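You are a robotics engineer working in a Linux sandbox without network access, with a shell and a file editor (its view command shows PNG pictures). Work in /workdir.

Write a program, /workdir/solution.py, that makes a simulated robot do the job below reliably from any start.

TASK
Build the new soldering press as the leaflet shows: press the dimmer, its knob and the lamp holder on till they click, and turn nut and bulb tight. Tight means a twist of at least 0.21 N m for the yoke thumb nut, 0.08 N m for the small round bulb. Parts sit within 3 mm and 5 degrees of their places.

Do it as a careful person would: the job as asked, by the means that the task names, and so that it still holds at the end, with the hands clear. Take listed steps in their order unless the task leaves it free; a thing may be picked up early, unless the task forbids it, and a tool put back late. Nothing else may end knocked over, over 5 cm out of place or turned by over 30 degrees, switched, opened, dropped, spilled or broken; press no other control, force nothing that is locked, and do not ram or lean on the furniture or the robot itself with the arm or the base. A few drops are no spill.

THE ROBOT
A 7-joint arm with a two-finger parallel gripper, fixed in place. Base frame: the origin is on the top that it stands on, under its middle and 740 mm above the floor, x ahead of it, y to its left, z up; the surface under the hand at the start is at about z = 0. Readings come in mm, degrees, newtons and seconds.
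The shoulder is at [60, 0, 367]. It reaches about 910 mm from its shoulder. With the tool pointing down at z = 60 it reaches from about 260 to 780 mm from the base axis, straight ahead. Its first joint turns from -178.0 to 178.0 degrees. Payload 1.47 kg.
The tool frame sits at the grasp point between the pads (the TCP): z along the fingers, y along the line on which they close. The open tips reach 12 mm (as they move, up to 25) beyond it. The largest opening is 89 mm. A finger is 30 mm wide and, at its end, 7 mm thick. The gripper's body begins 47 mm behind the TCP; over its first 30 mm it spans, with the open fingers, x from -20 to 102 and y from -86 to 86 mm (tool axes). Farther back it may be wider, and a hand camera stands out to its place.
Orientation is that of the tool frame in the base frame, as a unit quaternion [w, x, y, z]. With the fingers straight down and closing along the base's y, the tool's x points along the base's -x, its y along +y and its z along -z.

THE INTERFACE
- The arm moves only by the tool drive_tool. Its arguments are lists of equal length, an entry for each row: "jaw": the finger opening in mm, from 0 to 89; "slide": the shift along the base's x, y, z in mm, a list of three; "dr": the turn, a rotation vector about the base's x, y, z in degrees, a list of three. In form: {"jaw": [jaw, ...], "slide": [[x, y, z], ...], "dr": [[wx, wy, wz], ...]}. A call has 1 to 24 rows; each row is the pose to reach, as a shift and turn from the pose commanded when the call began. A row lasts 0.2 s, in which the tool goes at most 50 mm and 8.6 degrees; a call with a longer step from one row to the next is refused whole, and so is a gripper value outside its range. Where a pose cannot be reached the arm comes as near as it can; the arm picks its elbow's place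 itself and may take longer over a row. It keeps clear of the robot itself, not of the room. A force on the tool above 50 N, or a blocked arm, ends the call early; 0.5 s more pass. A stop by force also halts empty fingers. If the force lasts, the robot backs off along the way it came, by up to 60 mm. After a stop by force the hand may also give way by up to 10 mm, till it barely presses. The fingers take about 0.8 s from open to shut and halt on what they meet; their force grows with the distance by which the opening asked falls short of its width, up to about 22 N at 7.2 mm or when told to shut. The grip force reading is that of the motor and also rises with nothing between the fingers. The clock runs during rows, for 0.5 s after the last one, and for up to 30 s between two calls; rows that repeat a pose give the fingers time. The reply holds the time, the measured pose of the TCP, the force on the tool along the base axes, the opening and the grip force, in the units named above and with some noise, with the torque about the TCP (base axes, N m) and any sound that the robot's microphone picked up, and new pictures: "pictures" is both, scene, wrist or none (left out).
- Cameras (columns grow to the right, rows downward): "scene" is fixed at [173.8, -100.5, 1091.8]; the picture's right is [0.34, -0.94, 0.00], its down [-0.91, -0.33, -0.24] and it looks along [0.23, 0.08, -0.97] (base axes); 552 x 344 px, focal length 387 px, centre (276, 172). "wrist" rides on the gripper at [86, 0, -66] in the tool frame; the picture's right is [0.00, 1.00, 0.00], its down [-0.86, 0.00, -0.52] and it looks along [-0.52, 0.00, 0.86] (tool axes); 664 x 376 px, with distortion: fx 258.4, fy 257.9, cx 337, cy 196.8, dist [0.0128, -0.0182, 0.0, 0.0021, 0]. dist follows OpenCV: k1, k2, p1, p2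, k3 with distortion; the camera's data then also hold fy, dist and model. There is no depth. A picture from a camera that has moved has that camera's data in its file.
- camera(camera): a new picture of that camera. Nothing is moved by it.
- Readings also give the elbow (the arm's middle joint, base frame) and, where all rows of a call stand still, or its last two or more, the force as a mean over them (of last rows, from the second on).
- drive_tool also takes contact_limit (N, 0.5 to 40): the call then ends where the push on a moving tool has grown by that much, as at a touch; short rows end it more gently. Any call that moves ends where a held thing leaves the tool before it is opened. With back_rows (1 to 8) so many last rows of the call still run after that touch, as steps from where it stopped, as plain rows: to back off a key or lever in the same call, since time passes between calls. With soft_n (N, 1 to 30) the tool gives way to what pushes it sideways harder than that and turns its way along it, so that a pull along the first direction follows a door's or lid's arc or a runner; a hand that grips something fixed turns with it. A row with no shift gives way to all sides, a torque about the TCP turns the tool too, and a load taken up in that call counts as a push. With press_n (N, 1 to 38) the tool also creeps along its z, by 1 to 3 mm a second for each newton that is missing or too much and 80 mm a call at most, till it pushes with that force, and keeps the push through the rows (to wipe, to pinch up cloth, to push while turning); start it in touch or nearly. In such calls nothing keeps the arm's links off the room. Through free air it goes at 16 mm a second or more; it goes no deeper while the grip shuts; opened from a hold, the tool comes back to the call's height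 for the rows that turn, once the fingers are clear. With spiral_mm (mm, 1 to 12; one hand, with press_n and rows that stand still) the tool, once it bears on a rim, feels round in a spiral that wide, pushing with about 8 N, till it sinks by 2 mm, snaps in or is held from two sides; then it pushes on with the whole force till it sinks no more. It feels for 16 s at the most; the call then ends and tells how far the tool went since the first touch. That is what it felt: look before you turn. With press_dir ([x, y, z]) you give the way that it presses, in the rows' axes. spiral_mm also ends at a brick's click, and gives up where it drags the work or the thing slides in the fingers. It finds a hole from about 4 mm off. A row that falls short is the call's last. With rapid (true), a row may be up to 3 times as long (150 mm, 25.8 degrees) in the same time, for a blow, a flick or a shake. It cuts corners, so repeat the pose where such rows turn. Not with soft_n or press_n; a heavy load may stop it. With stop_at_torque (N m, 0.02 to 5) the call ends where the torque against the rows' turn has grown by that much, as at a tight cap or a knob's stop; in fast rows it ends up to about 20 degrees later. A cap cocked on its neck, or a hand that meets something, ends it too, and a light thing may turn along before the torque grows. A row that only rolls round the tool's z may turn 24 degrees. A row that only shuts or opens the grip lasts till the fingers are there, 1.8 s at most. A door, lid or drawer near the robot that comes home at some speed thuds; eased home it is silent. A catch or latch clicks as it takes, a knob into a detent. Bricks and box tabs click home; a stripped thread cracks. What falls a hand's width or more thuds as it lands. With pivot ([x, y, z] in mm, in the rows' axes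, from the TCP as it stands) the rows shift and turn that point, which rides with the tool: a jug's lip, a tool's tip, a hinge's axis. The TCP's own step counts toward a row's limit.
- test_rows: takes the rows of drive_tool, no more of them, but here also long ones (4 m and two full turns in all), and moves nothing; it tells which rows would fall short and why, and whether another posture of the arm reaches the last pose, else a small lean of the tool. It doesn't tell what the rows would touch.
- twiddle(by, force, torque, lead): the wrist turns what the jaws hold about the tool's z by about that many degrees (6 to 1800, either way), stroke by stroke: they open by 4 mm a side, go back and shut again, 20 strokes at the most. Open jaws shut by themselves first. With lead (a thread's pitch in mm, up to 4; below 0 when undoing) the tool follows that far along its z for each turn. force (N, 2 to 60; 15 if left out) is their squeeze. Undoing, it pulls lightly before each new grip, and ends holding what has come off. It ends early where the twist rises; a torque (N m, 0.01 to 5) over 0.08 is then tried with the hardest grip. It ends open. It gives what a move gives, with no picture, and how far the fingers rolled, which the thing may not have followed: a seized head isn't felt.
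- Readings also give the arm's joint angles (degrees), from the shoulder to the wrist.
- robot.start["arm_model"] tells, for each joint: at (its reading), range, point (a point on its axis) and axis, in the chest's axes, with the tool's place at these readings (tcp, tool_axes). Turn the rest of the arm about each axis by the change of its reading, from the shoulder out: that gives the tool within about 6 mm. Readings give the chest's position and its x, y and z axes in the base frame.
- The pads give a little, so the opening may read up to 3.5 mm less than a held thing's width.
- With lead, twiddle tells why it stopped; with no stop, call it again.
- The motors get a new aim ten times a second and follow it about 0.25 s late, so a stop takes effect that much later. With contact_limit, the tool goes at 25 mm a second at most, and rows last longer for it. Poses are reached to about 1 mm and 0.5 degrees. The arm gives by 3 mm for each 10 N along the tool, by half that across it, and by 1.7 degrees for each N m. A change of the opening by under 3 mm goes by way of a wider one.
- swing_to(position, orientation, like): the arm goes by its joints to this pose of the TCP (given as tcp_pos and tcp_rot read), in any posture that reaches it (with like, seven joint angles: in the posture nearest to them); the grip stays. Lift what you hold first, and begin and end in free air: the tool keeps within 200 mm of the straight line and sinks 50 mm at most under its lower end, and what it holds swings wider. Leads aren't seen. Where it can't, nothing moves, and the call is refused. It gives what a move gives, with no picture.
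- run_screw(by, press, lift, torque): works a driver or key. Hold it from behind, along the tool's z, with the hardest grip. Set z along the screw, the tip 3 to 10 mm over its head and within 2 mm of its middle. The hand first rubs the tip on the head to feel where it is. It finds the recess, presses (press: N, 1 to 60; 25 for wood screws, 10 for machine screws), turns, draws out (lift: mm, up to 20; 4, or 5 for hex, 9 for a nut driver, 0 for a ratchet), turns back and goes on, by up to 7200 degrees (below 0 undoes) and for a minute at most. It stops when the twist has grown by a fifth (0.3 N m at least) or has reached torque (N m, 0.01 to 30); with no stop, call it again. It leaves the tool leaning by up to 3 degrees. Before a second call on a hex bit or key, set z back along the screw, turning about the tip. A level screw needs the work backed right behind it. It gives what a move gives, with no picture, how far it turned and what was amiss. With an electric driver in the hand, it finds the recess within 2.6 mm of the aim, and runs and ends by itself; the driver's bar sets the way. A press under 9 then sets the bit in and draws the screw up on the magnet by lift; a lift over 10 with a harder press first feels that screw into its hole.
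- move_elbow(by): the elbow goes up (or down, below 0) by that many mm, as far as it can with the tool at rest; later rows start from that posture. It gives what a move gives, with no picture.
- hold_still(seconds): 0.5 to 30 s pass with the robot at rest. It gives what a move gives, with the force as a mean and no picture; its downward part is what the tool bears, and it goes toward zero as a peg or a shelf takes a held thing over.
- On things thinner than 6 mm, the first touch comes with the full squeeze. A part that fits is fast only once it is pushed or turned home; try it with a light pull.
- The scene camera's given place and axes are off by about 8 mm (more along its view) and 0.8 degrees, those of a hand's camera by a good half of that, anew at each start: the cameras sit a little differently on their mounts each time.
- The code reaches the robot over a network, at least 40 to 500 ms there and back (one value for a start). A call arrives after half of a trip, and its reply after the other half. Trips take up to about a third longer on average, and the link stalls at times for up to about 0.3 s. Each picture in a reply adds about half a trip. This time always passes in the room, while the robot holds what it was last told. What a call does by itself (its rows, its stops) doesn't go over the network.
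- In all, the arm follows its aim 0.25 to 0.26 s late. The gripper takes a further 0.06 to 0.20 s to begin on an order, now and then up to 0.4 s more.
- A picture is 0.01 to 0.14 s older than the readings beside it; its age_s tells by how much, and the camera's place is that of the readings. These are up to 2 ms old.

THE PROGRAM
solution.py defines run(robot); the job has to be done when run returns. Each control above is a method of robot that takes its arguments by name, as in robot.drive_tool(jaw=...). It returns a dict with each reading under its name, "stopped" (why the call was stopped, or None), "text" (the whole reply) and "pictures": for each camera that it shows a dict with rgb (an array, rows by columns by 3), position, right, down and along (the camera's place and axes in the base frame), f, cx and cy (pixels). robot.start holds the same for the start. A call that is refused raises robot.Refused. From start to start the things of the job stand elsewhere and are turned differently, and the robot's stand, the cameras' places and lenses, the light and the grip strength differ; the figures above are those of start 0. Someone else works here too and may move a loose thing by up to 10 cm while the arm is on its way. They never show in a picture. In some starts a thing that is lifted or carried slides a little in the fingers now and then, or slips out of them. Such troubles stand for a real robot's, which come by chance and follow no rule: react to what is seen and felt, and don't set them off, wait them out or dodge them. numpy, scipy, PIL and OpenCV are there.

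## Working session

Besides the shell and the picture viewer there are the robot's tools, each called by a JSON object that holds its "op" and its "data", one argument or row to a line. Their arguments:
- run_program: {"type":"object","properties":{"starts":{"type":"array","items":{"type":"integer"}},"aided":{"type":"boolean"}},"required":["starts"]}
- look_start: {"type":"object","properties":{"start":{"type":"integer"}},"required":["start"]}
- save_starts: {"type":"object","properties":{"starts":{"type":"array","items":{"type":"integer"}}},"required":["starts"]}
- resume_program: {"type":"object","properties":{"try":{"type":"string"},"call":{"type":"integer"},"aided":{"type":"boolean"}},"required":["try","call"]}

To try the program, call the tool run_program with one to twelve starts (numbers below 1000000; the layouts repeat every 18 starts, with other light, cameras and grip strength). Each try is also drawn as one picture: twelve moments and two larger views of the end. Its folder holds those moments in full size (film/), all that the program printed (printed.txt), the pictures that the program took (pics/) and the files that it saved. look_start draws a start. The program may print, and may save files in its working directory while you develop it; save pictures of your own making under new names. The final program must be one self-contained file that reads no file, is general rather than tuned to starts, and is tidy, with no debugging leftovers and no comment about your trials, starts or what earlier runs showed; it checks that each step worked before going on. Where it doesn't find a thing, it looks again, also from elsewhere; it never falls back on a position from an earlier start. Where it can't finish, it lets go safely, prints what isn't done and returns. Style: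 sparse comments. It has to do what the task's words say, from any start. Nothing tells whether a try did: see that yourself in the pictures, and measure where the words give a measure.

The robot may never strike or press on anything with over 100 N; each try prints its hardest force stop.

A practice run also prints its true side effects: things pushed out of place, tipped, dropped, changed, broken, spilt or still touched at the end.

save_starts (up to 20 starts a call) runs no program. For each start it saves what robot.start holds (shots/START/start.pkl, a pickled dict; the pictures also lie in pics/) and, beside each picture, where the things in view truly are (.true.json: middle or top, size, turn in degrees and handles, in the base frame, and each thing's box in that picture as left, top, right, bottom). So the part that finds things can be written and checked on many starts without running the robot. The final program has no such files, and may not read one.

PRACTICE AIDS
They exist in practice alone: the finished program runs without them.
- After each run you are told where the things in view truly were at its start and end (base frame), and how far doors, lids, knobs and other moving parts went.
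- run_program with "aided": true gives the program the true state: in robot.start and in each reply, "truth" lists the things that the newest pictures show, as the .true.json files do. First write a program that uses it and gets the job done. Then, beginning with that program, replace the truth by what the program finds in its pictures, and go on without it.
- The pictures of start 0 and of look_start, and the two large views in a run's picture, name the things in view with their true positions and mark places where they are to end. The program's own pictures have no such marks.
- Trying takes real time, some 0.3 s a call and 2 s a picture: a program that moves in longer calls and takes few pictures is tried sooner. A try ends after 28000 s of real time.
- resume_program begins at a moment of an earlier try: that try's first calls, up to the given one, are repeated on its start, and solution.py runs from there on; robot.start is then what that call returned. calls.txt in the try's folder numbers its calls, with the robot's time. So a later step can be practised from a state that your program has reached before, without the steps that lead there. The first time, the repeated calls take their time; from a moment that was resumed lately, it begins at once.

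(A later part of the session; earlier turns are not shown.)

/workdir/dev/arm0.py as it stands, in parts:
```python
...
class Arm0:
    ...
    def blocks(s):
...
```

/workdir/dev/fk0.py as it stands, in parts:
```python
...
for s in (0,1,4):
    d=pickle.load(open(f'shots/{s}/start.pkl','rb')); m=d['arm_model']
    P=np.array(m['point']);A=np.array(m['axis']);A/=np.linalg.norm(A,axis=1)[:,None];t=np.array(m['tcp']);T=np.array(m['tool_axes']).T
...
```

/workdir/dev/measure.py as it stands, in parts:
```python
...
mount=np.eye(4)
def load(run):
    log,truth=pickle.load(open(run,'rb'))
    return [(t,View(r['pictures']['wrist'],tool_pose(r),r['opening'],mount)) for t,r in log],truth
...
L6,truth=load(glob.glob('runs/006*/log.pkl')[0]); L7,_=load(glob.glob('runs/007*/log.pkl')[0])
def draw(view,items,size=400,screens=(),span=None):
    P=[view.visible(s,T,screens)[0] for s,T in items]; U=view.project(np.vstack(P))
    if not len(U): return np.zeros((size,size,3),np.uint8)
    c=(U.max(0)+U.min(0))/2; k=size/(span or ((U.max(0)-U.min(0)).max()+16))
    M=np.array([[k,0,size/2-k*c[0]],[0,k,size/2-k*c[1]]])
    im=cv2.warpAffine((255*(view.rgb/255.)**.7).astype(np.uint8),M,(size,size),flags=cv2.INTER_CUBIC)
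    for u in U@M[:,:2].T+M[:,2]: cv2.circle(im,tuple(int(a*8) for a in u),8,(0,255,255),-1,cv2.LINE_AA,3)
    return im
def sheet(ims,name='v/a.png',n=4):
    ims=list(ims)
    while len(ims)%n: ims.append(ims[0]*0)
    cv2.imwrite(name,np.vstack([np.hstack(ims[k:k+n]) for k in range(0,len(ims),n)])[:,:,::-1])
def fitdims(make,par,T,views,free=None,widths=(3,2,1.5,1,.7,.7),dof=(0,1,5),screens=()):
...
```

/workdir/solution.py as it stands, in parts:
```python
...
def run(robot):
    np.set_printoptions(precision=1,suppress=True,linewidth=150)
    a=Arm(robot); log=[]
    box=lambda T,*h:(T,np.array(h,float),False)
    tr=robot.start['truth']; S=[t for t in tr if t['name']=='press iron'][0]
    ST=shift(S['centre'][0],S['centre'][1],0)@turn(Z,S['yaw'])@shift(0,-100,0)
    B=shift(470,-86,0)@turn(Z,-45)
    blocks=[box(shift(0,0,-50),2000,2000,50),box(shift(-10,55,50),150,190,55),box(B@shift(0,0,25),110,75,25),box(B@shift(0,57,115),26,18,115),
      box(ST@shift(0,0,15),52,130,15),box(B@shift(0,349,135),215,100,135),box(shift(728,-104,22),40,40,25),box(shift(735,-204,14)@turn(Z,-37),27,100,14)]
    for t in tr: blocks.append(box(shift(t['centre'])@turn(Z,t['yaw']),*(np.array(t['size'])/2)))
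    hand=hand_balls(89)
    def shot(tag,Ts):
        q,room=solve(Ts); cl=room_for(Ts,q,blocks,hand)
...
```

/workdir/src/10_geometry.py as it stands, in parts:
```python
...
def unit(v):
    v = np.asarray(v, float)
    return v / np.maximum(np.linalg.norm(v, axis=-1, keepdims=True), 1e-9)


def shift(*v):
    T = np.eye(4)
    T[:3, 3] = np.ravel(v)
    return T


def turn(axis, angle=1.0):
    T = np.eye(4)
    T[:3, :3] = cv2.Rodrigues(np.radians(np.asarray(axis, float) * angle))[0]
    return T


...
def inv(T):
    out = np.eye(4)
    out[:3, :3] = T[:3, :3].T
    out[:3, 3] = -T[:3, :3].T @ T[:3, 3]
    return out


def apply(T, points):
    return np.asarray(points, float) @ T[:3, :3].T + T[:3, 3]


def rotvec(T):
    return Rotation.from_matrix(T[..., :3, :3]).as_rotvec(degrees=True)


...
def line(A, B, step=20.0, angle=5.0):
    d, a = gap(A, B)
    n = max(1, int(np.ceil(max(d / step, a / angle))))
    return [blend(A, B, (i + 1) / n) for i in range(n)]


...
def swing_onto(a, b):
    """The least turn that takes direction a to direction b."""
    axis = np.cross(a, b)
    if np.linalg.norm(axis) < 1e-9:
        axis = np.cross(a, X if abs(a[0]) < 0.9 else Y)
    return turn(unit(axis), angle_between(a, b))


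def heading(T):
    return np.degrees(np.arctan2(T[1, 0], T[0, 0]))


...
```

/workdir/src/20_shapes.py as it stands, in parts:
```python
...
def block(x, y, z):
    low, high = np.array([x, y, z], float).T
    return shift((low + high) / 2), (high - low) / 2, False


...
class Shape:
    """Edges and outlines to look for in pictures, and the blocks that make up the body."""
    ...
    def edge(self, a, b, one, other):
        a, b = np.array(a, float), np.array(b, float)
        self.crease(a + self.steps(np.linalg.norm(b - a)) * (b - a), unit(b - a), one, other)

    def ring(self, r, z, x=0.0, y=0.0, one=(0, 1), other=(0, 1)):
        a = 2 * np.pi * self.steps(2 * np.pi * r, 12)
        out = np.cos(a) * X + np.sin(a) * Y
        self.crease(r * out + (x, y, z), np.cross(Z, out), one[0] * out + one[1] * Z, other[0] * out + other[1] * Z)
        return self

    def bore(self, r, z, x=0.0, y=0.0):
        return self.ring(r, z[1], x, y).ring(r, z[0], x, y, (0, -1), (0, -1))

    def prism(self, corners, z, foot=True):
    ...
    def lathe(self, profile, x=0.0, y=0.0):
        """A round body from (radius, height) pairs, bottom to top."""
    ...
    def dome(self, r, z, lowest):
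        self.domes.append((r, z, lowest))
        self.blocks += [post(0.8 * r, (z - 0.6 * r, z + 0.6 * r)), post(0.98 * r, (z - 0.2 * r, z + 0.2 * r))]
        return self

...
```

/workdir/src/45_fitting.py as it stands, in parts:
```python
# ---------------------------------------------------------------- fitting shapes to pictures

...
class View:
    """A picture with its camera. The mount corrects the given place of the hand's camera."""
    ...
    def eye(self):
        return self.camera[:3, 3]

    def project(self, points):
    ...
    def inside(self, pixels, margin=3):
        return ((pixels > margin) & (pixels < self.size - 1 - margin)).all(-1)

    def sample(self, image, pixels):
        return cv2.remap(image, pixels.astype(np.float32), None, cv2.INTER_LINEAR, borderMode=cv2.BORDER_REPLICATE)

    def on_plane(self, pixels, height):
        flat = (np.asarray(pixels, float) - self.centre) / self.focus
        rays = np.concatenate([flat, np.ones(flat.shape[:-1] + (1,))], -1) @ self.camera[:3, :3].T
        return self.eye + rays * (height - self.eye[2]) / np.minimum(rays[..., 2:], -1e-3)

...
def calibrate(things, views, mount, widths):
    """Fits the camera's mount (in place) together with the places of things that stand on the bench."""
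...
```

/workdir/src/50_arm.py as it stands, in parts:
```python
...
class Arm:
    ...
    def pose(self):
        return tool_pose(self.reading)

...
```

View /workdir/v/a.png

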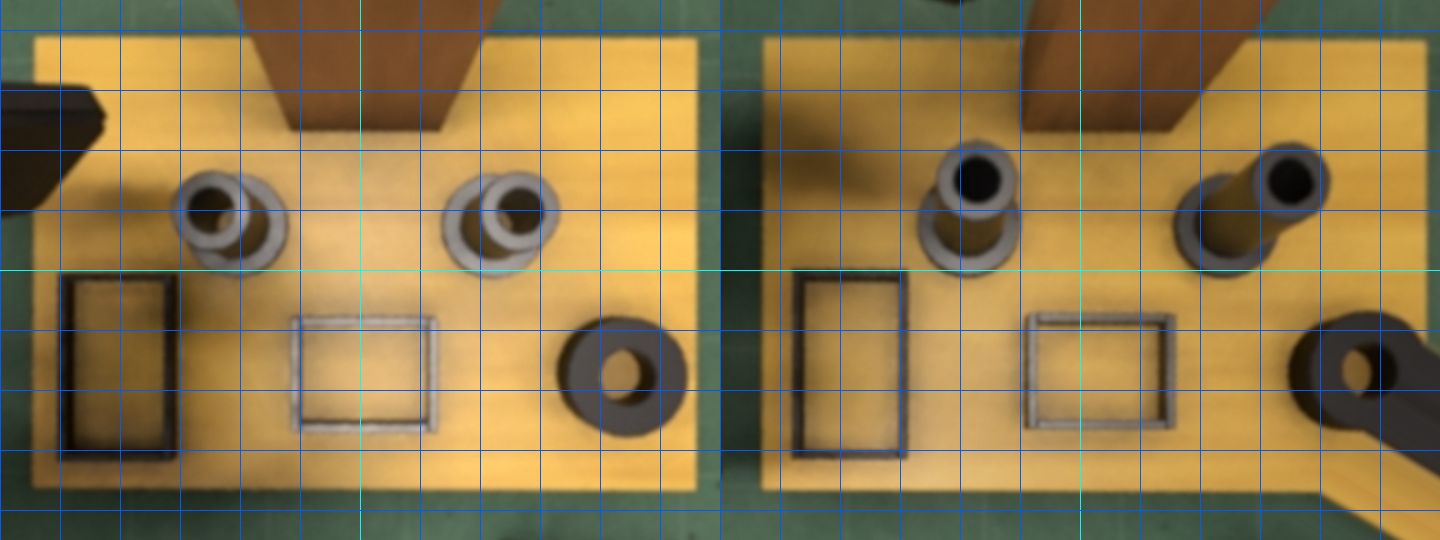

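```bash
cd /workdir; cat > dev/m2.py <<'EOF'
exec(open('dev/measure.py').read())
def mkbase(hx=110,hy=75,top=18,sx=42,sy=13,fr=16.5,fh=3,tr=10,th=32,br=6.5,ay=-37,aix=20.5,aiy=15.5,aw=3,ah=6,dx=-82,dy=-34,dix=15.5,diy=27.5,dw=3.5,dh=6,lx=82,ly=-37,lr=19,lh=12,lb=8,cx=25,cy0=44.5,cy1=74.5,ch=204,ty=60,str_=4,sth=230):
    s=Shape(3)
    s.box((-hx,hx),(-hy,hy),(0,top),False)
    for x in (-sx,sx):
        s.lathe([(fr,top),(fr,top+fh),(tr,top+fh),(tr,top+th)],x,sy).ring(br,top+th,x,sy)
    for x,y,a,b,w,h in ((0,ay,aix,aiy,aw,ah),(dx,dy,dix,diy,dw,dh)):
        s.prism([(x-a-w,y-b-w),(x+a+w,y-b-w),(x+a+w,y+b+w),(x-a-w,y+b+w)],(top,top+h))
        s.prism([(x-a,y-b),(x-a,y+b),(x+a,y+b),(x+a,y-b)],(top,top+h))
        for k in (-1,1):
            s.blocks+=[block(sorted((x+k*a,x+k*(a+w))),(y-b-w,y+b+w),(top,top+h)),block((x-a,x+a),sorted((y+k*b,y+k*(b+w))),(top,top+h))]
    s.lathe([(lr,top),(lr,top+lh)],lx,ly).ring(lb,top+lh,lx,ly)
    s.box((-cx,cx),(cy0,cy1),(top,ch))
    s.lathe([(str_,ch),(str_,sth)],0,ty)
    return s
import inspect
def defaults(f): return {k:v.default for k,v in inspect.signature(f).parameters.items()}
if __name__=='__main__':
    par=defaults(mkbase); B=shift(470,-86,0)@turn(Z,-45)
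    V=[v for t,v in L7 if t in('base','column')]+[v for t,v in L6 if t=='survey']
    for it,w in enumerate(((8,6,4,3),(3,2),(2,1),(1,.7),(1,.7),(.7,.7))):
        (B,),sup=calibrate([(mkbase(**par),B)],V,mount,w)
        print('mount',mount[:3,3],rotvec(mount),sup,B[:3,3])
        B[2,3]=0
        par,B=fitdims(mkbase,par,B,V,widths=w[-2:])
    pickle.dump((mount,par,B),open('dev/cal12.pkl','wb'))
    s=mkbase(**par)
    for v in V:
        f=fit(s,B,[v],(3,3,.01,.01,.01,1),widths=(1,.7)); print(f.pose[:3,3]-B[:3,3],'%.2f %.2f'%(heading(f.pose)-heading(B),f.support),end='; ')
    sheet([draw(V[i],[(s,B)],750) for i in (2,10,8,13)],n=2)
EOF
time python3 dev/m2.py
```

```text
mount [ 3.62  0.58 -2.05] [-0.17 -0.16 -0.1 ] 0.4461298042837154 [470.82 -88.38   2.75]
hx=110.48 hy=75.57 top=20.43 sx=42.21 sy=12.33 fr=16.40 fh=2.17 tr=10.39 th=35.76 br=6.23 ay=-35.75 aix=22.82 aiy=17.78 aw=-0.08 ah=5.71 dx=-80.59 dy=-34.09 dix=17.89 diy=30.15 dw=-0.11 dh=5.24 lx=82.54 ly=-35.83 lr=18.67 lh=11.22 lb=8.48 cx=24.88 cy0=43.80 cy1=71.28 ch=200.15 ty=57.26 str_=2.42 sth=230.76 | pos [470.7  -88.11   0.  ] yaw -45.09 support 0.76 rms 0.80
mount [ 3.64  0.44 -1.81] [-0.19 -0.16 -0.15] 0.5645273811479707 [470.71 -88.06   0.02]
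hx=110.39 hy=75.43 top=20.35 sx=42.16 sy=12.32 fr=16.67 fh=2.46 tr=10.52 th=35.77 br=5.77 ay=-35.71 aix=23.21 aiy=18.04 aw=0.11 ah=6.69 dx=-80.40 dy=-34.02 dix=18.11 diy=30.23 dw=0.01 dh=6.16 lx=82.41 ly=-35.86 lr=18.62 lh=11.35 lb=8.42 cx=24.79 cy0=43.74 cy1=71.14 ch=200.04 ty=57.14 str_=3.02 sth=230.79 | pos [470.73 -88.08   0.  ] yaw -45.04 support 0.75 rms 0.56
mount [ 3.63  0.58 -1.65] [-0.15 -0.16 -0.16] 0.6199281289558559 [470.74 -88.07   0.1 ]
hx=110.29 hy=75.32 top=20.44 sx=42.11 sy=12.26 fr=16.74 fh=2.94 tr=10.60 th=35.72 br=5.64 ay=-35.71 aix=23.53 aiy=18.64 aw=-0.07 ah=7.06 dx=-80.20 dy=-34.00 dix=18.34 diy=30.40 dw=0.01 dh=6.25 lx=82.33 ly=-35.87 lr=18.59 lh=11.28 lb=8.44 cx=24.75 cy0=43.69 cy1=71.03 ch=200.11 ty=57.13 str_=3.40 sth=230.77 | pos [470.74 -88.06   0.  ] yaw -45.03 support 0.68 rms 0.43
mount [ 3.64  0.53 -1.48] [-0.16 -0.17 -0.15] 0.6490809616741838 [470.76 -88.04  -0.03]
hx=110.23 hy=75.27 top=20.40 sx=42.09 sy=12.22 fr=16.63 fh=3.30 tr=10.62 th=35.73 br=5.61 ay=-35.77 aix=23.50 aiy=18.62 aw=0.00 ah=7.11 dx=-80.08 dy=-34.00 dix=18.34 diy=30.38 dw=0.01 dh=6.31 lx=82.29 ly=-35.87 lr=18.57 lh=11.28 lb=8.45 cx=24.72 cy0=43.65 cy1=70.96 ch=200.14 ty=57.05 str_=3.45 sth=230.69 | pos [470.77 -88.02   0.  ] yaw -45.05 support 0.62 rms 0.38
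mount [ 3.65  0.52 -1.35] [-0.16 -0.17 -0.15] 0.6513935141784604 [470.78 -88.01  -0.05]
hx=110.17 hy=75.24 top=20.38 sx=42.07 sy=12.21 fr=16.62 fh=3.30 tr=10.61 th=35.70 br=5.61 ay=-35.76 aix=23.49 aiy=18.60 aw=0.00 ah=7.12 dx=-80.06 dy=-33.97 dix=18.37 diy=30.37 dw=0.01 dh=6.26 lx=82.24 ly=-35.85 lr=18.56 lh=11.27 lb=8.44 cx=24.71 cy0=43.64 cy1=70.93 ch=200.08 ty=57.06 str_=3.44 sth=230.65 | pos [470.77 -88.01   0.  ] yaw -45.05 support 0.63 rms 0.38
mount [ 3.66  0.5  -1.25] [-0.16 -0.17 -0.16] 0.6527160516813 [470.78 -88.01  -0.04]
hx=110.12 hy=75.21 top=20.37 sx=42.05 sy=12.21 fr=16.59 fh=3.34 tr=10.61 th=35.68 br=5.61 ay=-35.76 aix=23.47 aiy=18.60 aw=-0.00 ah=7.13 dx=-80.06 dy=-33.96 dix=18.40 diy=30.37 dw=0.01 dh=6.20 lx=82.21 ly=-35.84 lr=18.55 lh=11.26 lb=8.43 cx=24.71 cy0=43.63 cy1=70.90 ch=200.01 ty=57.07 str_=3.43 sth=230.62 | pos [470.78 -88.01   0.  ] yaw -45.05 support 0.63 rms 0.38
[ 0.06 -0.04 -0.  ] -0.04 0.70; [-0.01  0.2   0.  ] -0.04 0.74; [0.05 0.07 0.  ] 0.02 0.73; [-0.03  0.31  0.  ] 0.09 0.67; [-0.    0.03 -0.  ] 0.04 0.65; [-0.42 -0.11  0.  ] -0.01 0.67; [ 0.17 -0.02 -0.  ] 0.19 0.67; [ 0.12 -0.2   0.  ] 0.01 0.72; [ 0.15  0.07 -0.  ] 0.00 0.75; [-0.02 -0.38 -0.  ] 0.07 0.67; [-0.21 -0.11  0.  ] -0.05 0.64; [ 0.12  0.13 -0.  ] -0.11 0.67; [ 0.03 -0.15 -0.  ] 0.03 0.66; [ 0.33 -0.27  0.  ] -0.10 0.63; [-0.63  0.02 -0.  ] 0.04 0.62; [0.01 0.16 0.  ] 0.00 0.65; [-0.31 -0.35 -0.  ] 0.25 0.63; [ 0.06 -0.06 -0.  ] -0.02 0.65; [0.11 0.25 0.  ] 0.02 0.66; [-0.32  0.74  0.  ] -0.23 0.62; 
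real	0m9.712s
user	0m11.074s
sys	0m0.472s
```

View /workdir/v/a.png

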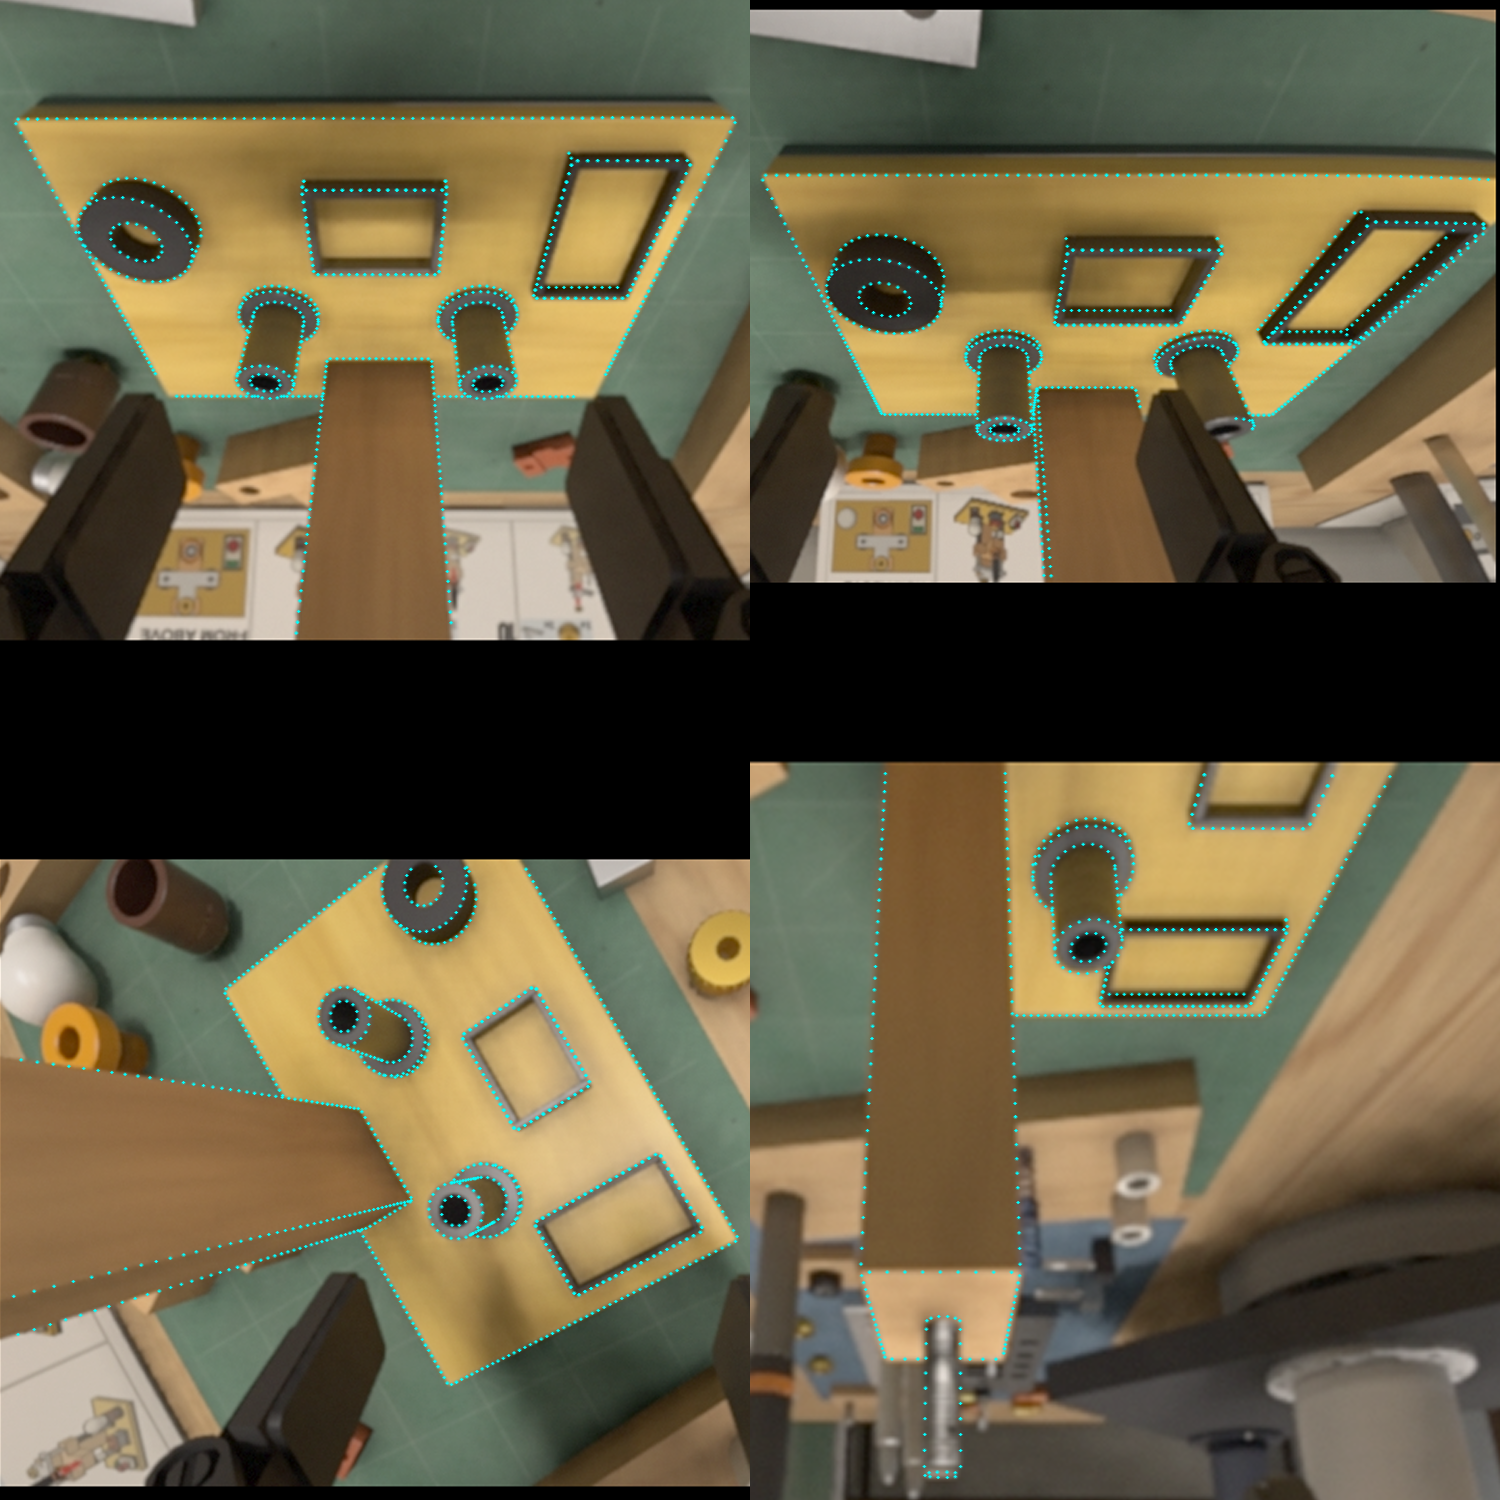

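```bash
cd /workdir; cat > dev/m3.py <<'EOF'
__name__='x'
exec(open('dev/m2.py').read())
m,par,B=pickle.load(open('dev/cal12.pkl','rb')); mount[:]=m
par.update(hx=110,hy=75,top=20,aix=20.5,aiy=15.5,aw=3,dix=15.4,diy=27.4,dw=3,sth=230,str_=3.8,ch=200)
V=[v for t,v in L7 if t in('base','column')]+[v for t,v in L6 if t=='survey']
for it in range(4):
    (B,),sup=calibrate([(mkbase(**par),B)],V,mount,(1,.7,.7)); print('mount',mount[:3,3],rotvec(mount),sup,B[:3,3]); B[2,3]=0
    if it>1: par,B=fitdims(mkbase,par,B,V,[k for k in par if k not in('hx','hy','aw','dw','sth','str_')],widths=(.7,.7))
pickle.dump((mount,par,B),open('dev/cal12b.pkl','wb'))
def anvil(a=20,b=15,h=30,px=14,pr=2.5,ph=38):
    s=Shape(2).box((-a,a),(-b,b),(0,h))
    for x in(-px,px): s.lathe([(pr,h),(pr,ph-2),(pr-1.2,ph)],x,0)
    return s
def nest(a=20,b=13,h=12,g=6.5,gh=9,px=14,pr=3):
    s=Shape(2).box((-a,-g),(-b,b),(0,h)).box((g,a),(-b,b),(0,h))
    for k in(-1,1): s.edge((-g,k*b,gh),(g,k*b,gh),k*Y,Z); s.edge((-g,k*b,0),(g,k*b,0),k*Y,-Z); s.bore(pr,(0,h),k*px)
    s.blocks.append(block((-a,a),(-b,b),(0,gh))); return s
def dimmer(a=15,b=27,h=18,sy=-12,sr=3,sh=32,ta=11,t0=14,t1=24,th=26):
    return Shape(2).box((-a,a),(-b,b),(0,h)).lathe([(sr,h),(sr,sh)],0,sy).box((-ta,ta),(t0,t1),(h,th))
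def knob(r=11,h=16,r2=9,h2=18): return Shape(2).lathe([(r,0),(r,h),(r2,h2)])
def nut(r=15,h=15,b=4.5): return Shape(2).lathe([(r,0),(r,h)]).bore(b,(0,h))
def carriage(a=58,b=14,c=22,e=-70,h=34,px=42,pr=6.5,ny=-48,nr=12): return Shape(3).tee(a,b,c,e,h).bore(pr,(0,h),-px).bore(pr,(0,h),px).bore(nr,(0,h),0,ny)
def yoke(a=56,b=13,c=15,e=60,h=12,px=42,pr=4.5,ny=45,nr=4.5): return Shape(3).tee(a,b,c,e,h).bore(pr,(0,h),-px).bore(pr,(0,h),px).bore(nr,(0,h),0,ny)
def guard(r=12,h0=20,R=20,h=32,b=8.5): return Shape(2).lathe([(r,0),(r,h0),(R,h0),(R,h)]).ring(b,h)
def holder(r=18,h0=10,h=42,b=14): return Shape(2).lathe([(8,0),(8,h0),(r,h0),(r,h)]).ring(b,h)
ims=[]
for n,f,off in (('pegged anvil',anvil,0),('plug nest',nest,0),('dimmer unit',dimmer,0),('heat knob',knob,0),('yoke thumb nut',nut,0),('pine carriage',carriage,28),('top yoke',yoke,-23.5),('heat guard',guard,0),('plug-in lamp holder',holder,0)):
    t=truth[n]; T=shift(*t['centre'][:2],0)@turn(Z,t['yaw'])@shift(0,off,0); VV=[v for k,v in L6 if k==n]
    if n=='pine carriage': VV=VV[:5]
    p=defaults(f); r=fit(f(**p),T,VV,(5,5,.01,.01,.01,3)); 
    p,T2=fitdims(f,p,r.pose,VV,widths=(1.5,1,.7,.7)); print('   ',n,'vs truth',T2[:3,3]-T[:3,3],heading(T2)-heading(T))
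    ims+=[draw(VV[i],[(f(**p),T2)],270) for i in (2,len(VV)-1)]
sheet(ims,n=6)
EOF
time python3 dev/m3.py
```

```text
mount [ 3.67  0.55 -1.13] [-0.15 -0.18 -0.17] 0.6410318042460346 [470.74 -88.01   0.51]
mount [ 3.67  0.55 -1.13] [-0.15 -0.18 -0.17] 0.6409864539179118 [470.74 -88.01   0.51]
mount [ 3.67  0.55 -1.13] [-0.15 -0.18 -0.17] 0.6411060311884315 [470.74 -88.01   0.51]
top=20.75 sx=42.02 sy=12.26 fr=16.72 fh=2.78 tr=10.59 th=35.29 br=5.60 ay=-35.69 aix=20.51 aiy=15.57 ah=6.76 dx=-80.20 dy=-33.75 dix=15.59 diy=27.47 dh=5.58 lx=82.16 ly=-35.77 lr=18.58 lh=10.86 lb=8.44 cx=24.69 cy0=43.64 cy1=70.94 ch=199.88 ty=56.92 | pos [470.72 -88.05   0.  ] yaw -45.04 support 0.62 rms 0.38
mount [ 3.68  0.49 -1.17] [-0.16 -0.18 -0.17] 0.647264694044208 [470.71 -88.05   0.02]
top=20.79 sx=42.02 sy=12.26 fr=16.73 fh=2.76 tr=10.59 th=35.27 br=5.61 ay=-35.69 aix=20.52 aiy=15.58 ah=6.73 dx=-80.21 dy=-33.76 dix=15.59 diy=27.48 dh=5.55 lx=82.17 ly=-35.77 lr=18.59 lh=10.84 lb=8.45 cx=24.68 cy0=43.65 cy1=70.96 ch=199.93 ty=56.92 | pos [470.71 -88.05   0.  ] yaw -45.04 support 0.62 rms 0.38
a=19.41 b=14.44 h=29.70 px=14.12 pr=2.48 ph=37.62 | pos [ 277.75 -182.12   -0.  ] yaw 61.10 support 0.45 rms 0.51
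    pegged anvil vs truth [ 0.75  0.88 -0.  ] 0.09711746958758027
a=20.06 b=12.99 h=12.15 g=6.57 gh=9.73 px=14.09 pr=2.66 | pos [509.18 103.98   0.01] yaw -13.76 support 0.50 rms 0.43
    plug nest vs truth [0.18 0.98 0.01] 0.2423291884573473
a=14.81 b=26.66 h=20.03 sy=-10.87 sr=2.75 sh=31.72 ta=10.71 t0=14.50 t1=24.65 th=27.73 | pos [ 496.2 -377.     0. ] yaw -116.25 support 0.49 rms 0.44
    dimmer unit vs truth [1.2 0.  0. ] -0.24953655178600798
r=11.01 h=16.64 r2=9.37 h2=18.18 | pos [ 583.6  -244.81    0.  ] yaw 28.33 support 0.49 rms 0.44
    heat knob vs truth [0.6  0.19 0.  ] -1.6683691481784244
r=14.64 h=16.22 b=4.37 | pos [ 377.37 -176.37    0.  ] yaw 137.46 support 0.51 rms 0.40
    yoke thumb nut vs truth [0.37 0.63 0.  ] -9.543353554705163
a=58.02 b=14.09 c=22.06 e=-70.10 h=34.09 px=42.08 pr=6.05 ny=-48.17 nr=12.22 | pos [599.77 -20.02   0.01] yaw 159.74 support 0.69 rms 0.37
    pine carriage vs truth [0.34 0.3  0.01] -0.25816483048413374
a=55.91 b=12.99 c=15.93 e=60.03 h=12.03 px=42.07 pr=4.50 ny=45.15 nr=4.68 | pos [ 459.69 -245.2     0.01] yaw 126.81 support 0.65 rms 0.35
    top yoke vs truth [0.92 0.66 0.01] -0.19371353874406338
r=11.44 h0=20.92 R=20.05 h=31.29 b=8.54 | pos [677.57 -69.08  -0.  ] yaw 125.19 support 0.58 rms 0.41
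    heat guard vs truth [ 0.57  0.92 -0.  ] -5.81003076730255
r=17.60 h0=10.43 h=42.00 b=13.36 | pos [ 634.91 -145.8    -0.  ] yaw -36.74 support 0.56 rms 0.43
    plug-in lamp holder vs truth [ 0.91  0.2  -0.  ] -8.736647663944218
real	0m4.351s
user	0m4.686s
sys	0m0.344s
```

View /workdir/v/a.png

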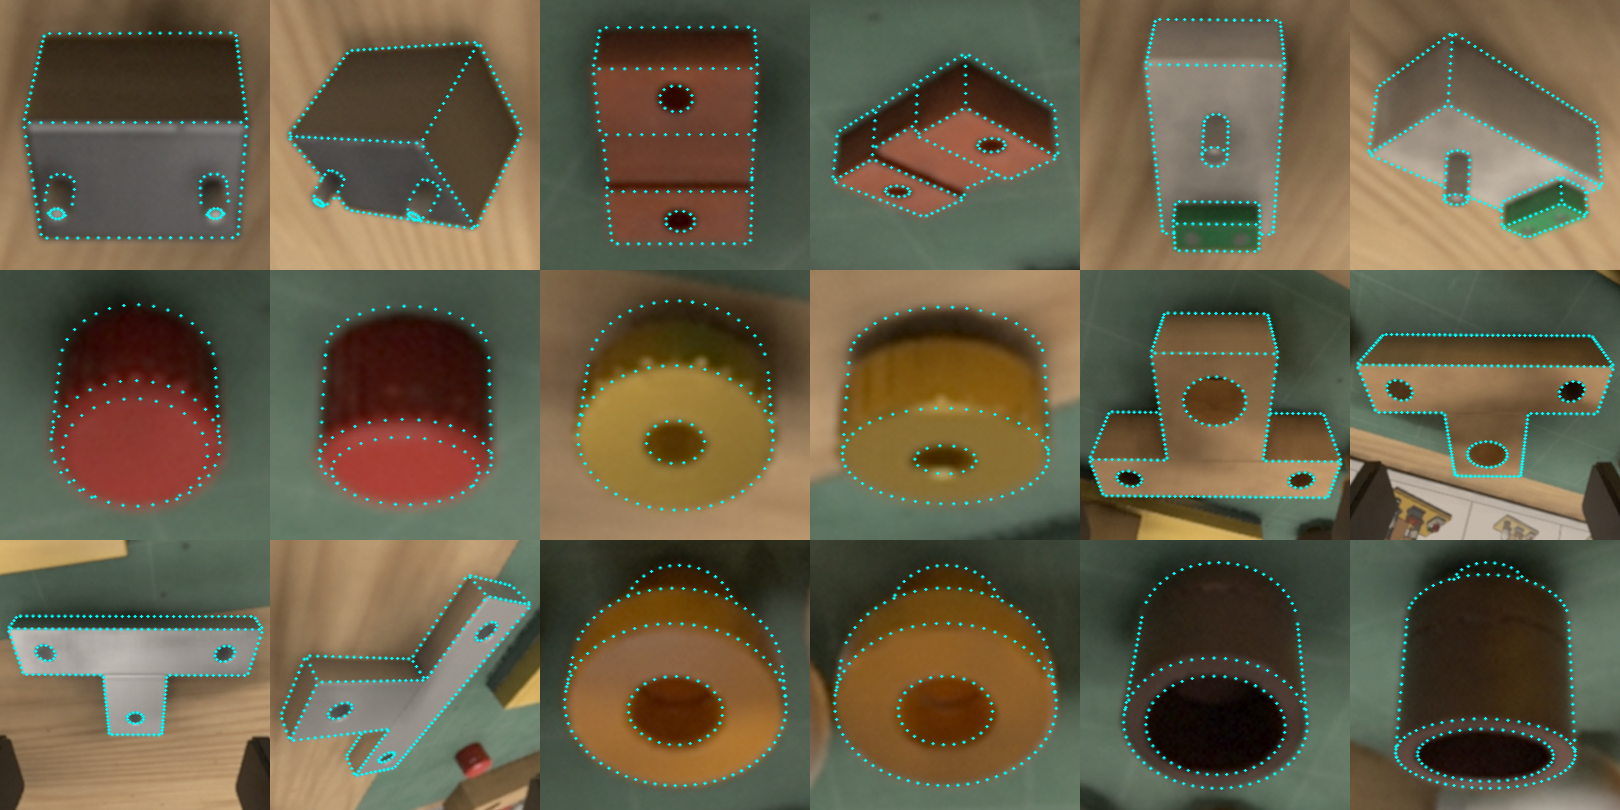

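```bash
cd /workdir; cat > dev/m4.py <<'EOF'
__name__='x'
exec(open('dev/m2.py').read())
m,par,B=pickle.load(open('dev/cal12b.pkl','rb')); mount[:]=m
ST=shift(405.6,196.5,0)@turn(Z,-36)@shift(0,-100,0)
def stand(a=52,b=130,h=30,sx=28,sy=-100,sr=10.5,sb=6.5,sh=56):
    s=Shape(3).box((-a,a),(-b,b),(0,h))
    for x in(-sx,sx): s.lathe([(sr,h),(sr,sh)],x,sy).ring(sb,sh,x,sy)
    return s
V=[v for t,v in L7 if t in('spacer','rod')]
p,ST=fitdims(stand,defaults(stand),ST,V)
def side(v,P,axis,w,z0,z1,k=4,step=10):
    d=unit(P+axis*(z0+z1)/2-v.eye); u=unit(np.cross(d,axis))
    g=np.stack(np.meshgrid(np.arange(-w,w,1/k),np.arange(z1,z0,-1/k)),-1); Q=P+g[...,:1]*u+g[...,1:]*axis
    im=(255*(v.sample(v.rgb,v.project(Q))/255.)**.6).astype(np.uint8)
    for z in range(int(np.ceil(z0/step))*step,int(z1),step):
        y=int((z1-z)*k); cv2.line(im,(0,y),(8,y),(0,255,255),1); cv2.putText(im,str(z),(10,y+4),0,.35,(0,255,255),1)
    for x in range(-20,21,5): cv2.line(im,(int((x+w)*k),0),(int((x+w)*k),12 if x%10==0 else 6),(0,255,255),1)
    return im
ims=[]
for i in (26,27,28,29):
    v=L7[i][1]
    ims+=[side(v,apply(ST,(28,25,0)),Z,20,20,250),side(v,apply(ST,(0,100,0)),Z,24,20,250)]
cv2.imwrite('v/a.png',np.hstack(ims)[:,:,::-1])
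def bulb(R=22.5,zc=50.5,r=13,h=20,n=14,hn=26,r2=18.5,h2=38): return Shape(2).lathe([(r,4),(r,h),(n,hn),(r2,h2)]).dome(R,zc,h2)
v=L7[15][1]; print(v.on_plane([[313,205],[388,183]],22.5),v.on_plane([[388,183]],13))
c=v.on_plane([[308,204]],22.5)[0]; e=v.on_plane([[388,183]],13)[0]; ax=unit(c-e)
T=shift(c)@swing_onto(Z,ax)@shift(0,0,-50.5); VV=[L7[i][1] for i in(15,16,17,18,19,20)]
T=fit(bulb(),T,VV,(5,5,5,5,5,5)).pose
p,T=fitdims(bulb,defaults(bulb),T,VV,['R','r','n','r2'],dof=range(6)); print(T[:3,2],apply(T,(0,0,50.5)),apply(T,(0,0,36.5)))
ims=[side(L7[i][1],T[:3,3],T[:3,2],28,-10,80,5) for i in (15,17,18)]
ims+=[side(L7[i][1],apply(ST,(28,-40,0)),Z,22,10,100,5) for i in (23,24,29)]
cv2.imwrite('v/b.png',np.hstack(ims)[:,:,::-1])
def blk(a=27,b=100,h=28,y0=-70,r0=12,r1=8,y2=70,r2=14): return Shape(3).box((-a,a),(-b,b),(0,h)).ring(r0,h,0,y0).ring(r1,h).ring(r2,h,0,y2)
p,T=fitdims(blk,defaults(blk),shift(735.5,-203.5,0)@turn(Z,-37),VV,widths=(6,4,3,2,1,.7))
def plate(x0=-150,x1=122,y0=-112,y1=250,z0=70,z1=100): return Shape(6).box((x0,x1),(y0,y1),(z0,z1))
VV=[L7[i][1] for i in(30,31)]
sheet([draw(v,[(plate(),np.eye(4))],600,span=600) for v in VV],'v/c.png',2)
EOF
time python3 dev/m4.py
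```

```text
a=52.17 b=130.14 h=30.28 sx=27.93 sy=-100.07 sr=10.38 sb=6.16 sh=56.06 | pos [347.12 115.47   0.  ] yaw -35.66 support 0.52 rms 0.39
[[ 718.63  -98.09   22.5 ]
 [ 754.3  -125.09   22.5 ]] [[ 755.75 -126.32   13.  ]]
R=22.38 r=12.73 n=15.62 r2=19.55 | pos [ 756.89 -124.8    11.71] yaw 55.14 support 0.48 rms 0.36
[-0.78  0.58  0.22] [717.4  -95.29  22.65] [ 728.34 -103.47   19.61]
a=27.13 b=100.20 h=28.35 y0=-70.17 r0=12.30 r1=8.31 y2=70.05 r2=13.25 | pos [ 735.39 -203.27    0.  ] yaw -36.55 support 0.68 rms 0.34
real	0m1.315s
user	0m1.230s
sys	0m0.295s
```

View /workdir/v/a.png

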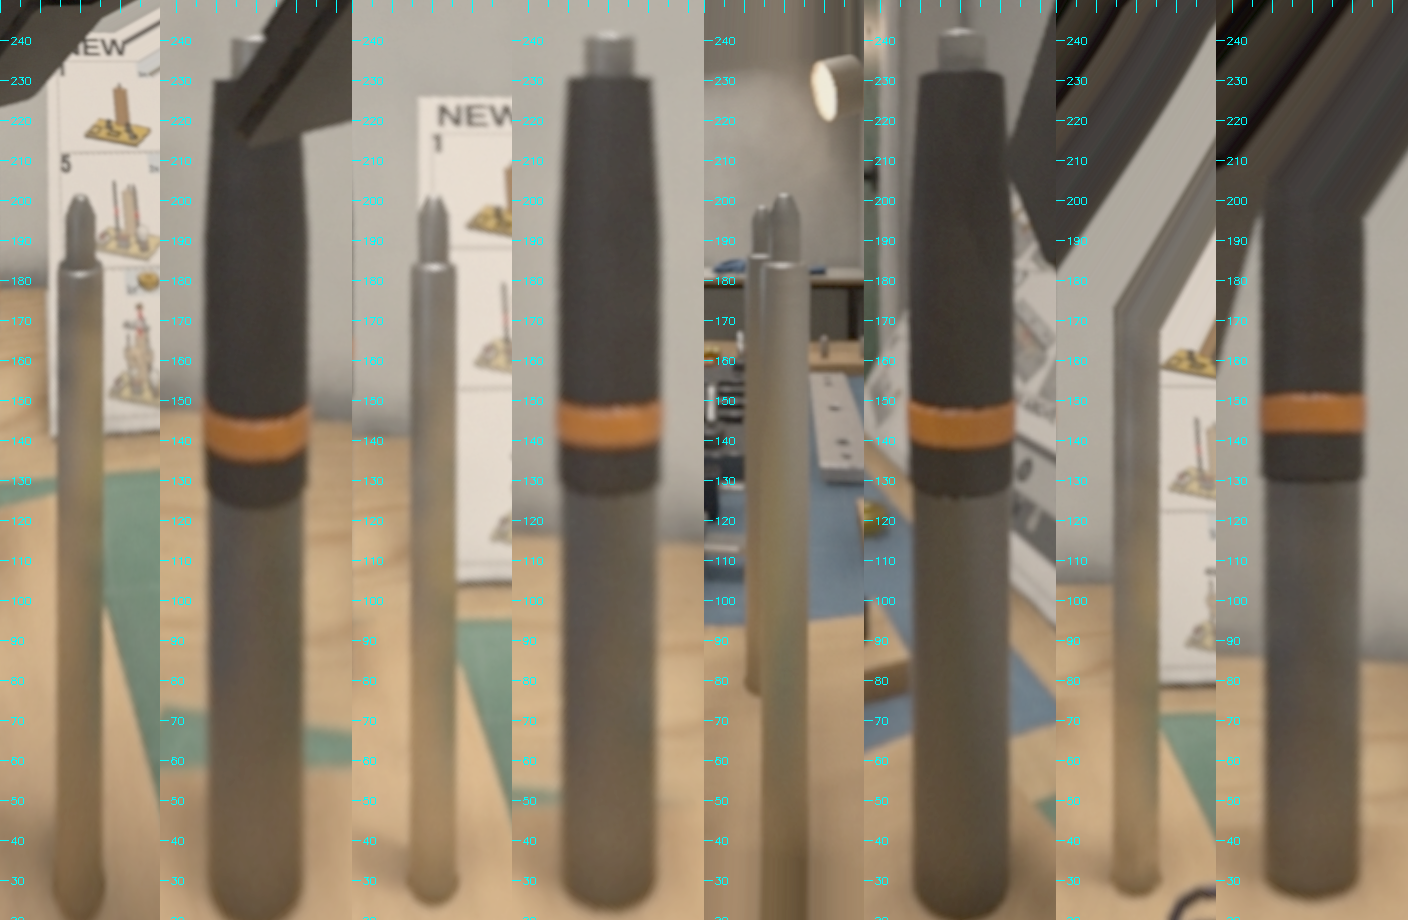

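View /workdir/v/b.png

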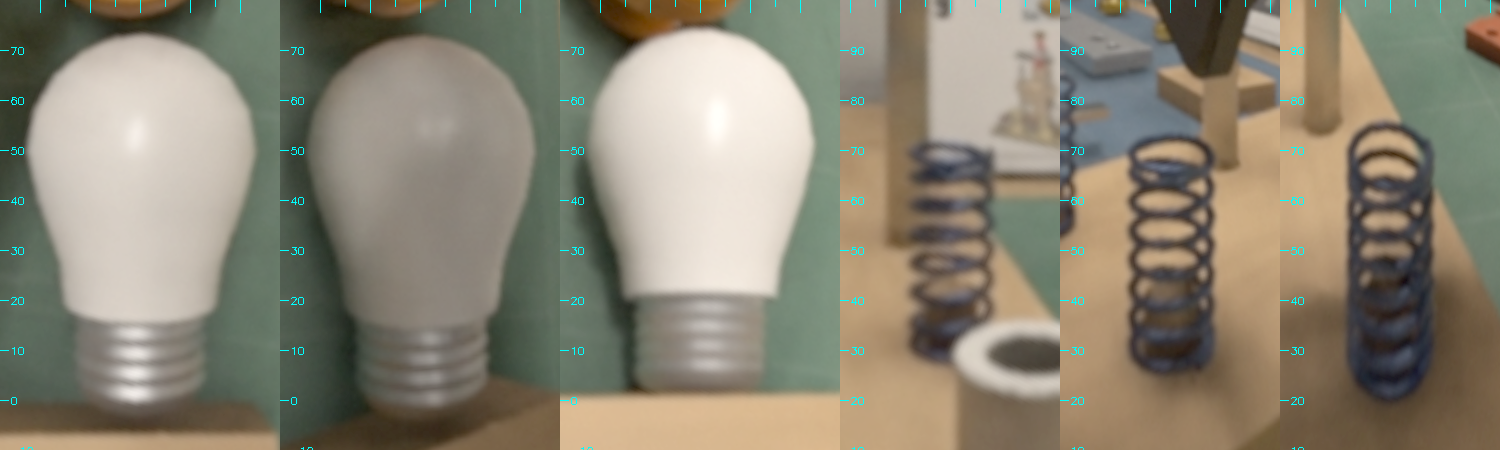

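View /workdir/v/c.png

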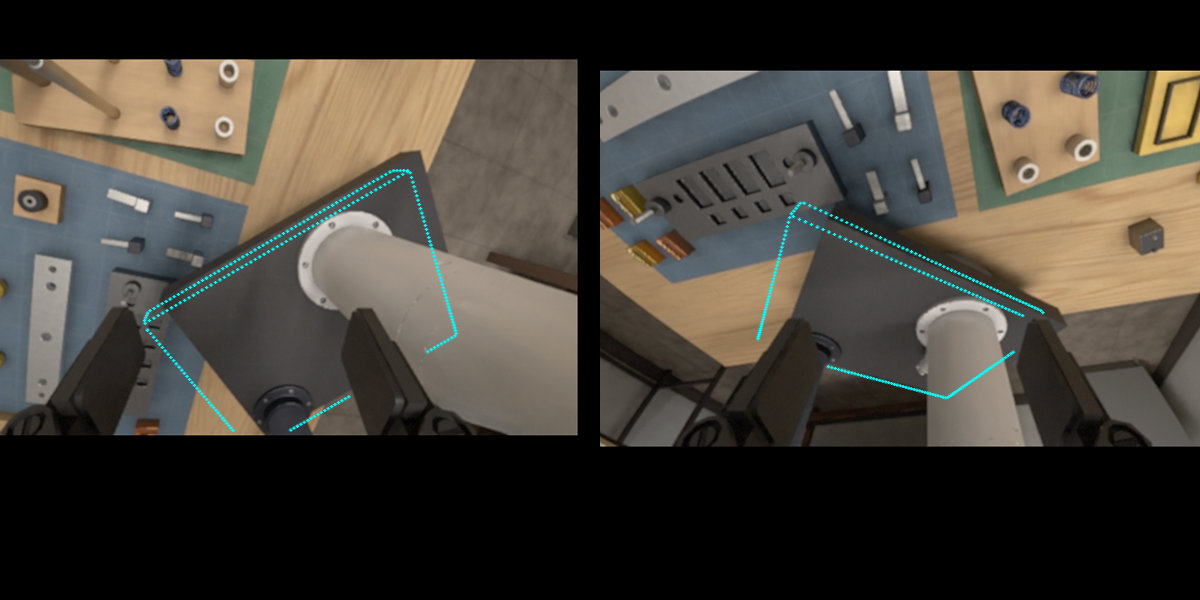

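```bash
cd /workdir
cat > dev/m5.py <<'EOF'
__name__='x'
exec(open('dev/m2.py').read())
m,par,B=pickle.load(open('dev/cal12b.pkl','rb')); mount[:]=m
def plate(x0=-150,x1=135,y0=-130,y1=210,z0=70,z1=100): return Shape(6).box((x0,x1),(y0,y1),(z0,z1))
VV=[L7[i][1] for i in(30,31)]+[v for t,v in L6 if t=='survey']
fitdims(plate,defaults(plate),np.eye(4),VV,dof=(),widths=(6,4,3,2,1))
def leaf(x=210,y0=-96,y1=90,h=265):
    s=Shape(6); n=unit([0,-h,y1-y0])
    for a,b in (((-x,y0,0),(x,y0,0)),((-x,y1,h),(x,y1,h)),((-x,y0,0),(-x,y1,h)),((x,y0,0),(x,y1,h))): s.edge(a,b,n,n)
    return s
VV=[v for t,v in L6 if t=='survey']+[L7[i][1] for i in(11,12,13,25,26,27)]
p,T=fitdims(leaf,defaults(leaf),B@shift(-5,349,0),VV,['x','y1','h'],widths=(12,8,6,4,3,2,1)); print(inv(B)@T)
ims=[]
for s in range(18):
    d=pickle.load(open(f'shots/{s}/start.pkl','rb')); v=View(d['pictures']['scene'])
    g=np.stack(np.meshgrid(np.arange(-300,900,4.),np.arange(-850,850,4.),[20.],indexing='ij'),-1)[:,:,0]
    U=v.project(g); im=v.sample(v.rgb,U).astype(np.float32)+4; ok=v.inside(U)
    y=np.log(im[...,1]**2/(im[...,2]*im[...,0]))*(im[...,0]>im[...,1])*ok*(im[...,1]>50)
    b=cv2.blur(np.clip(y,0,.8),(35,35)); i=np.unravel_index(b.argmax(),b.shape); b2=b.copy(); cv2.circle(b2,(int(i[1]),int(i[0])),50,0,-1)
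    T={t['name']:t for t in json.load(open(f'shots/{s}/pics/000_scene.true.json'))['things']} if (json:=__import__('json')) else 0
    t=T['press iron']; ST=shift(*t['centre'][:2],0)@turn(Z,t['yaw'])@shift(0,-100,0)
    print(s,g[i],'%.2f %.2f'%(b.max(),b2.max()),apply(inv(ST),g[i]))
EOF
time python3 dev/m5.py
```

```text
x0=-138.47 x1=137.97 y0=-130.43 y1=216.78 z0=68.49 z1=100.92 | pos [0. 0. 0.] yaw 0.00 support 0.60 rms 0.25
x=211.17 y1=50.91 h=266.79 | pos [722.94 163.91   0.  ] yaw -45.06 support 0.61 rms 0.59
[[  1.     0.     0.    -0.09]
 [ -0.     1.     0.   356.52]
 [  0.     0.     1.     0.  ]
 [  0.     0.     0.     1.  ]]
0 [456.  -2.  20.] 0.26 0.18 [268.64 -15.15  20.  ]
1 [544. 178.  20.] 0.43 0.16 [163.95 -79.46  20.  ]
2 [448. -58.  20.] 0.39 0.16 [260.62 -17.66  20.  ]
3 [ 504. -118.   20.] 0.40 0.17 [249.61 -35.06  20.  ]
4 [ 188. -362.   20.] 0.48 0.17 [ 211.4  -147.61   20.  ]
5 [ 476. -170.   20.] 0.41 0.20 [242.07 -31.69  20.  ]
6 [ 196. -306.   20.] 0.42 0.16 [ 204.75 -142.73   20.  ]
7 [524. 238.  20.] 0.49 0.21 [207.22  15.84  20.  ]
8 [260. 398.  20.] 0.46 0.19 [224.45 -57.83  20.  ]
9 [504. -94.  20.] 0.43 0.18 [231.05 -72.81  20.  ]
10 [ 528. -254.   20.] 0.49 0.18 [172.52 -80.77  20.  ]
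11 [496. 190.  20.] 0.45 0.20 [261.79  46.01  20.  ]
12 [464. -62.  20.] 0.40 0.17 [199.38 -74.05  20.  ]
13 [500. 166.  20.] 0.39 0.16 [236.78 -67.44  20.  ]
14 [ 464. -130.   20.] 0.43 0.18 [224.15  23.77  20.  ]
15 [ 496. -242.   20.] 0.51 0.18 [192. -81.  20.]
16 [ 504. -262.   20.] 0.44 0.19 [210.61  18.31  20.  ]
17 [440. -58.  20.] 0.43 0.20 [149.6  -80.83  20.  ]
real	0m1.065s
user	0m0.932s
sys	0m0.321s
```

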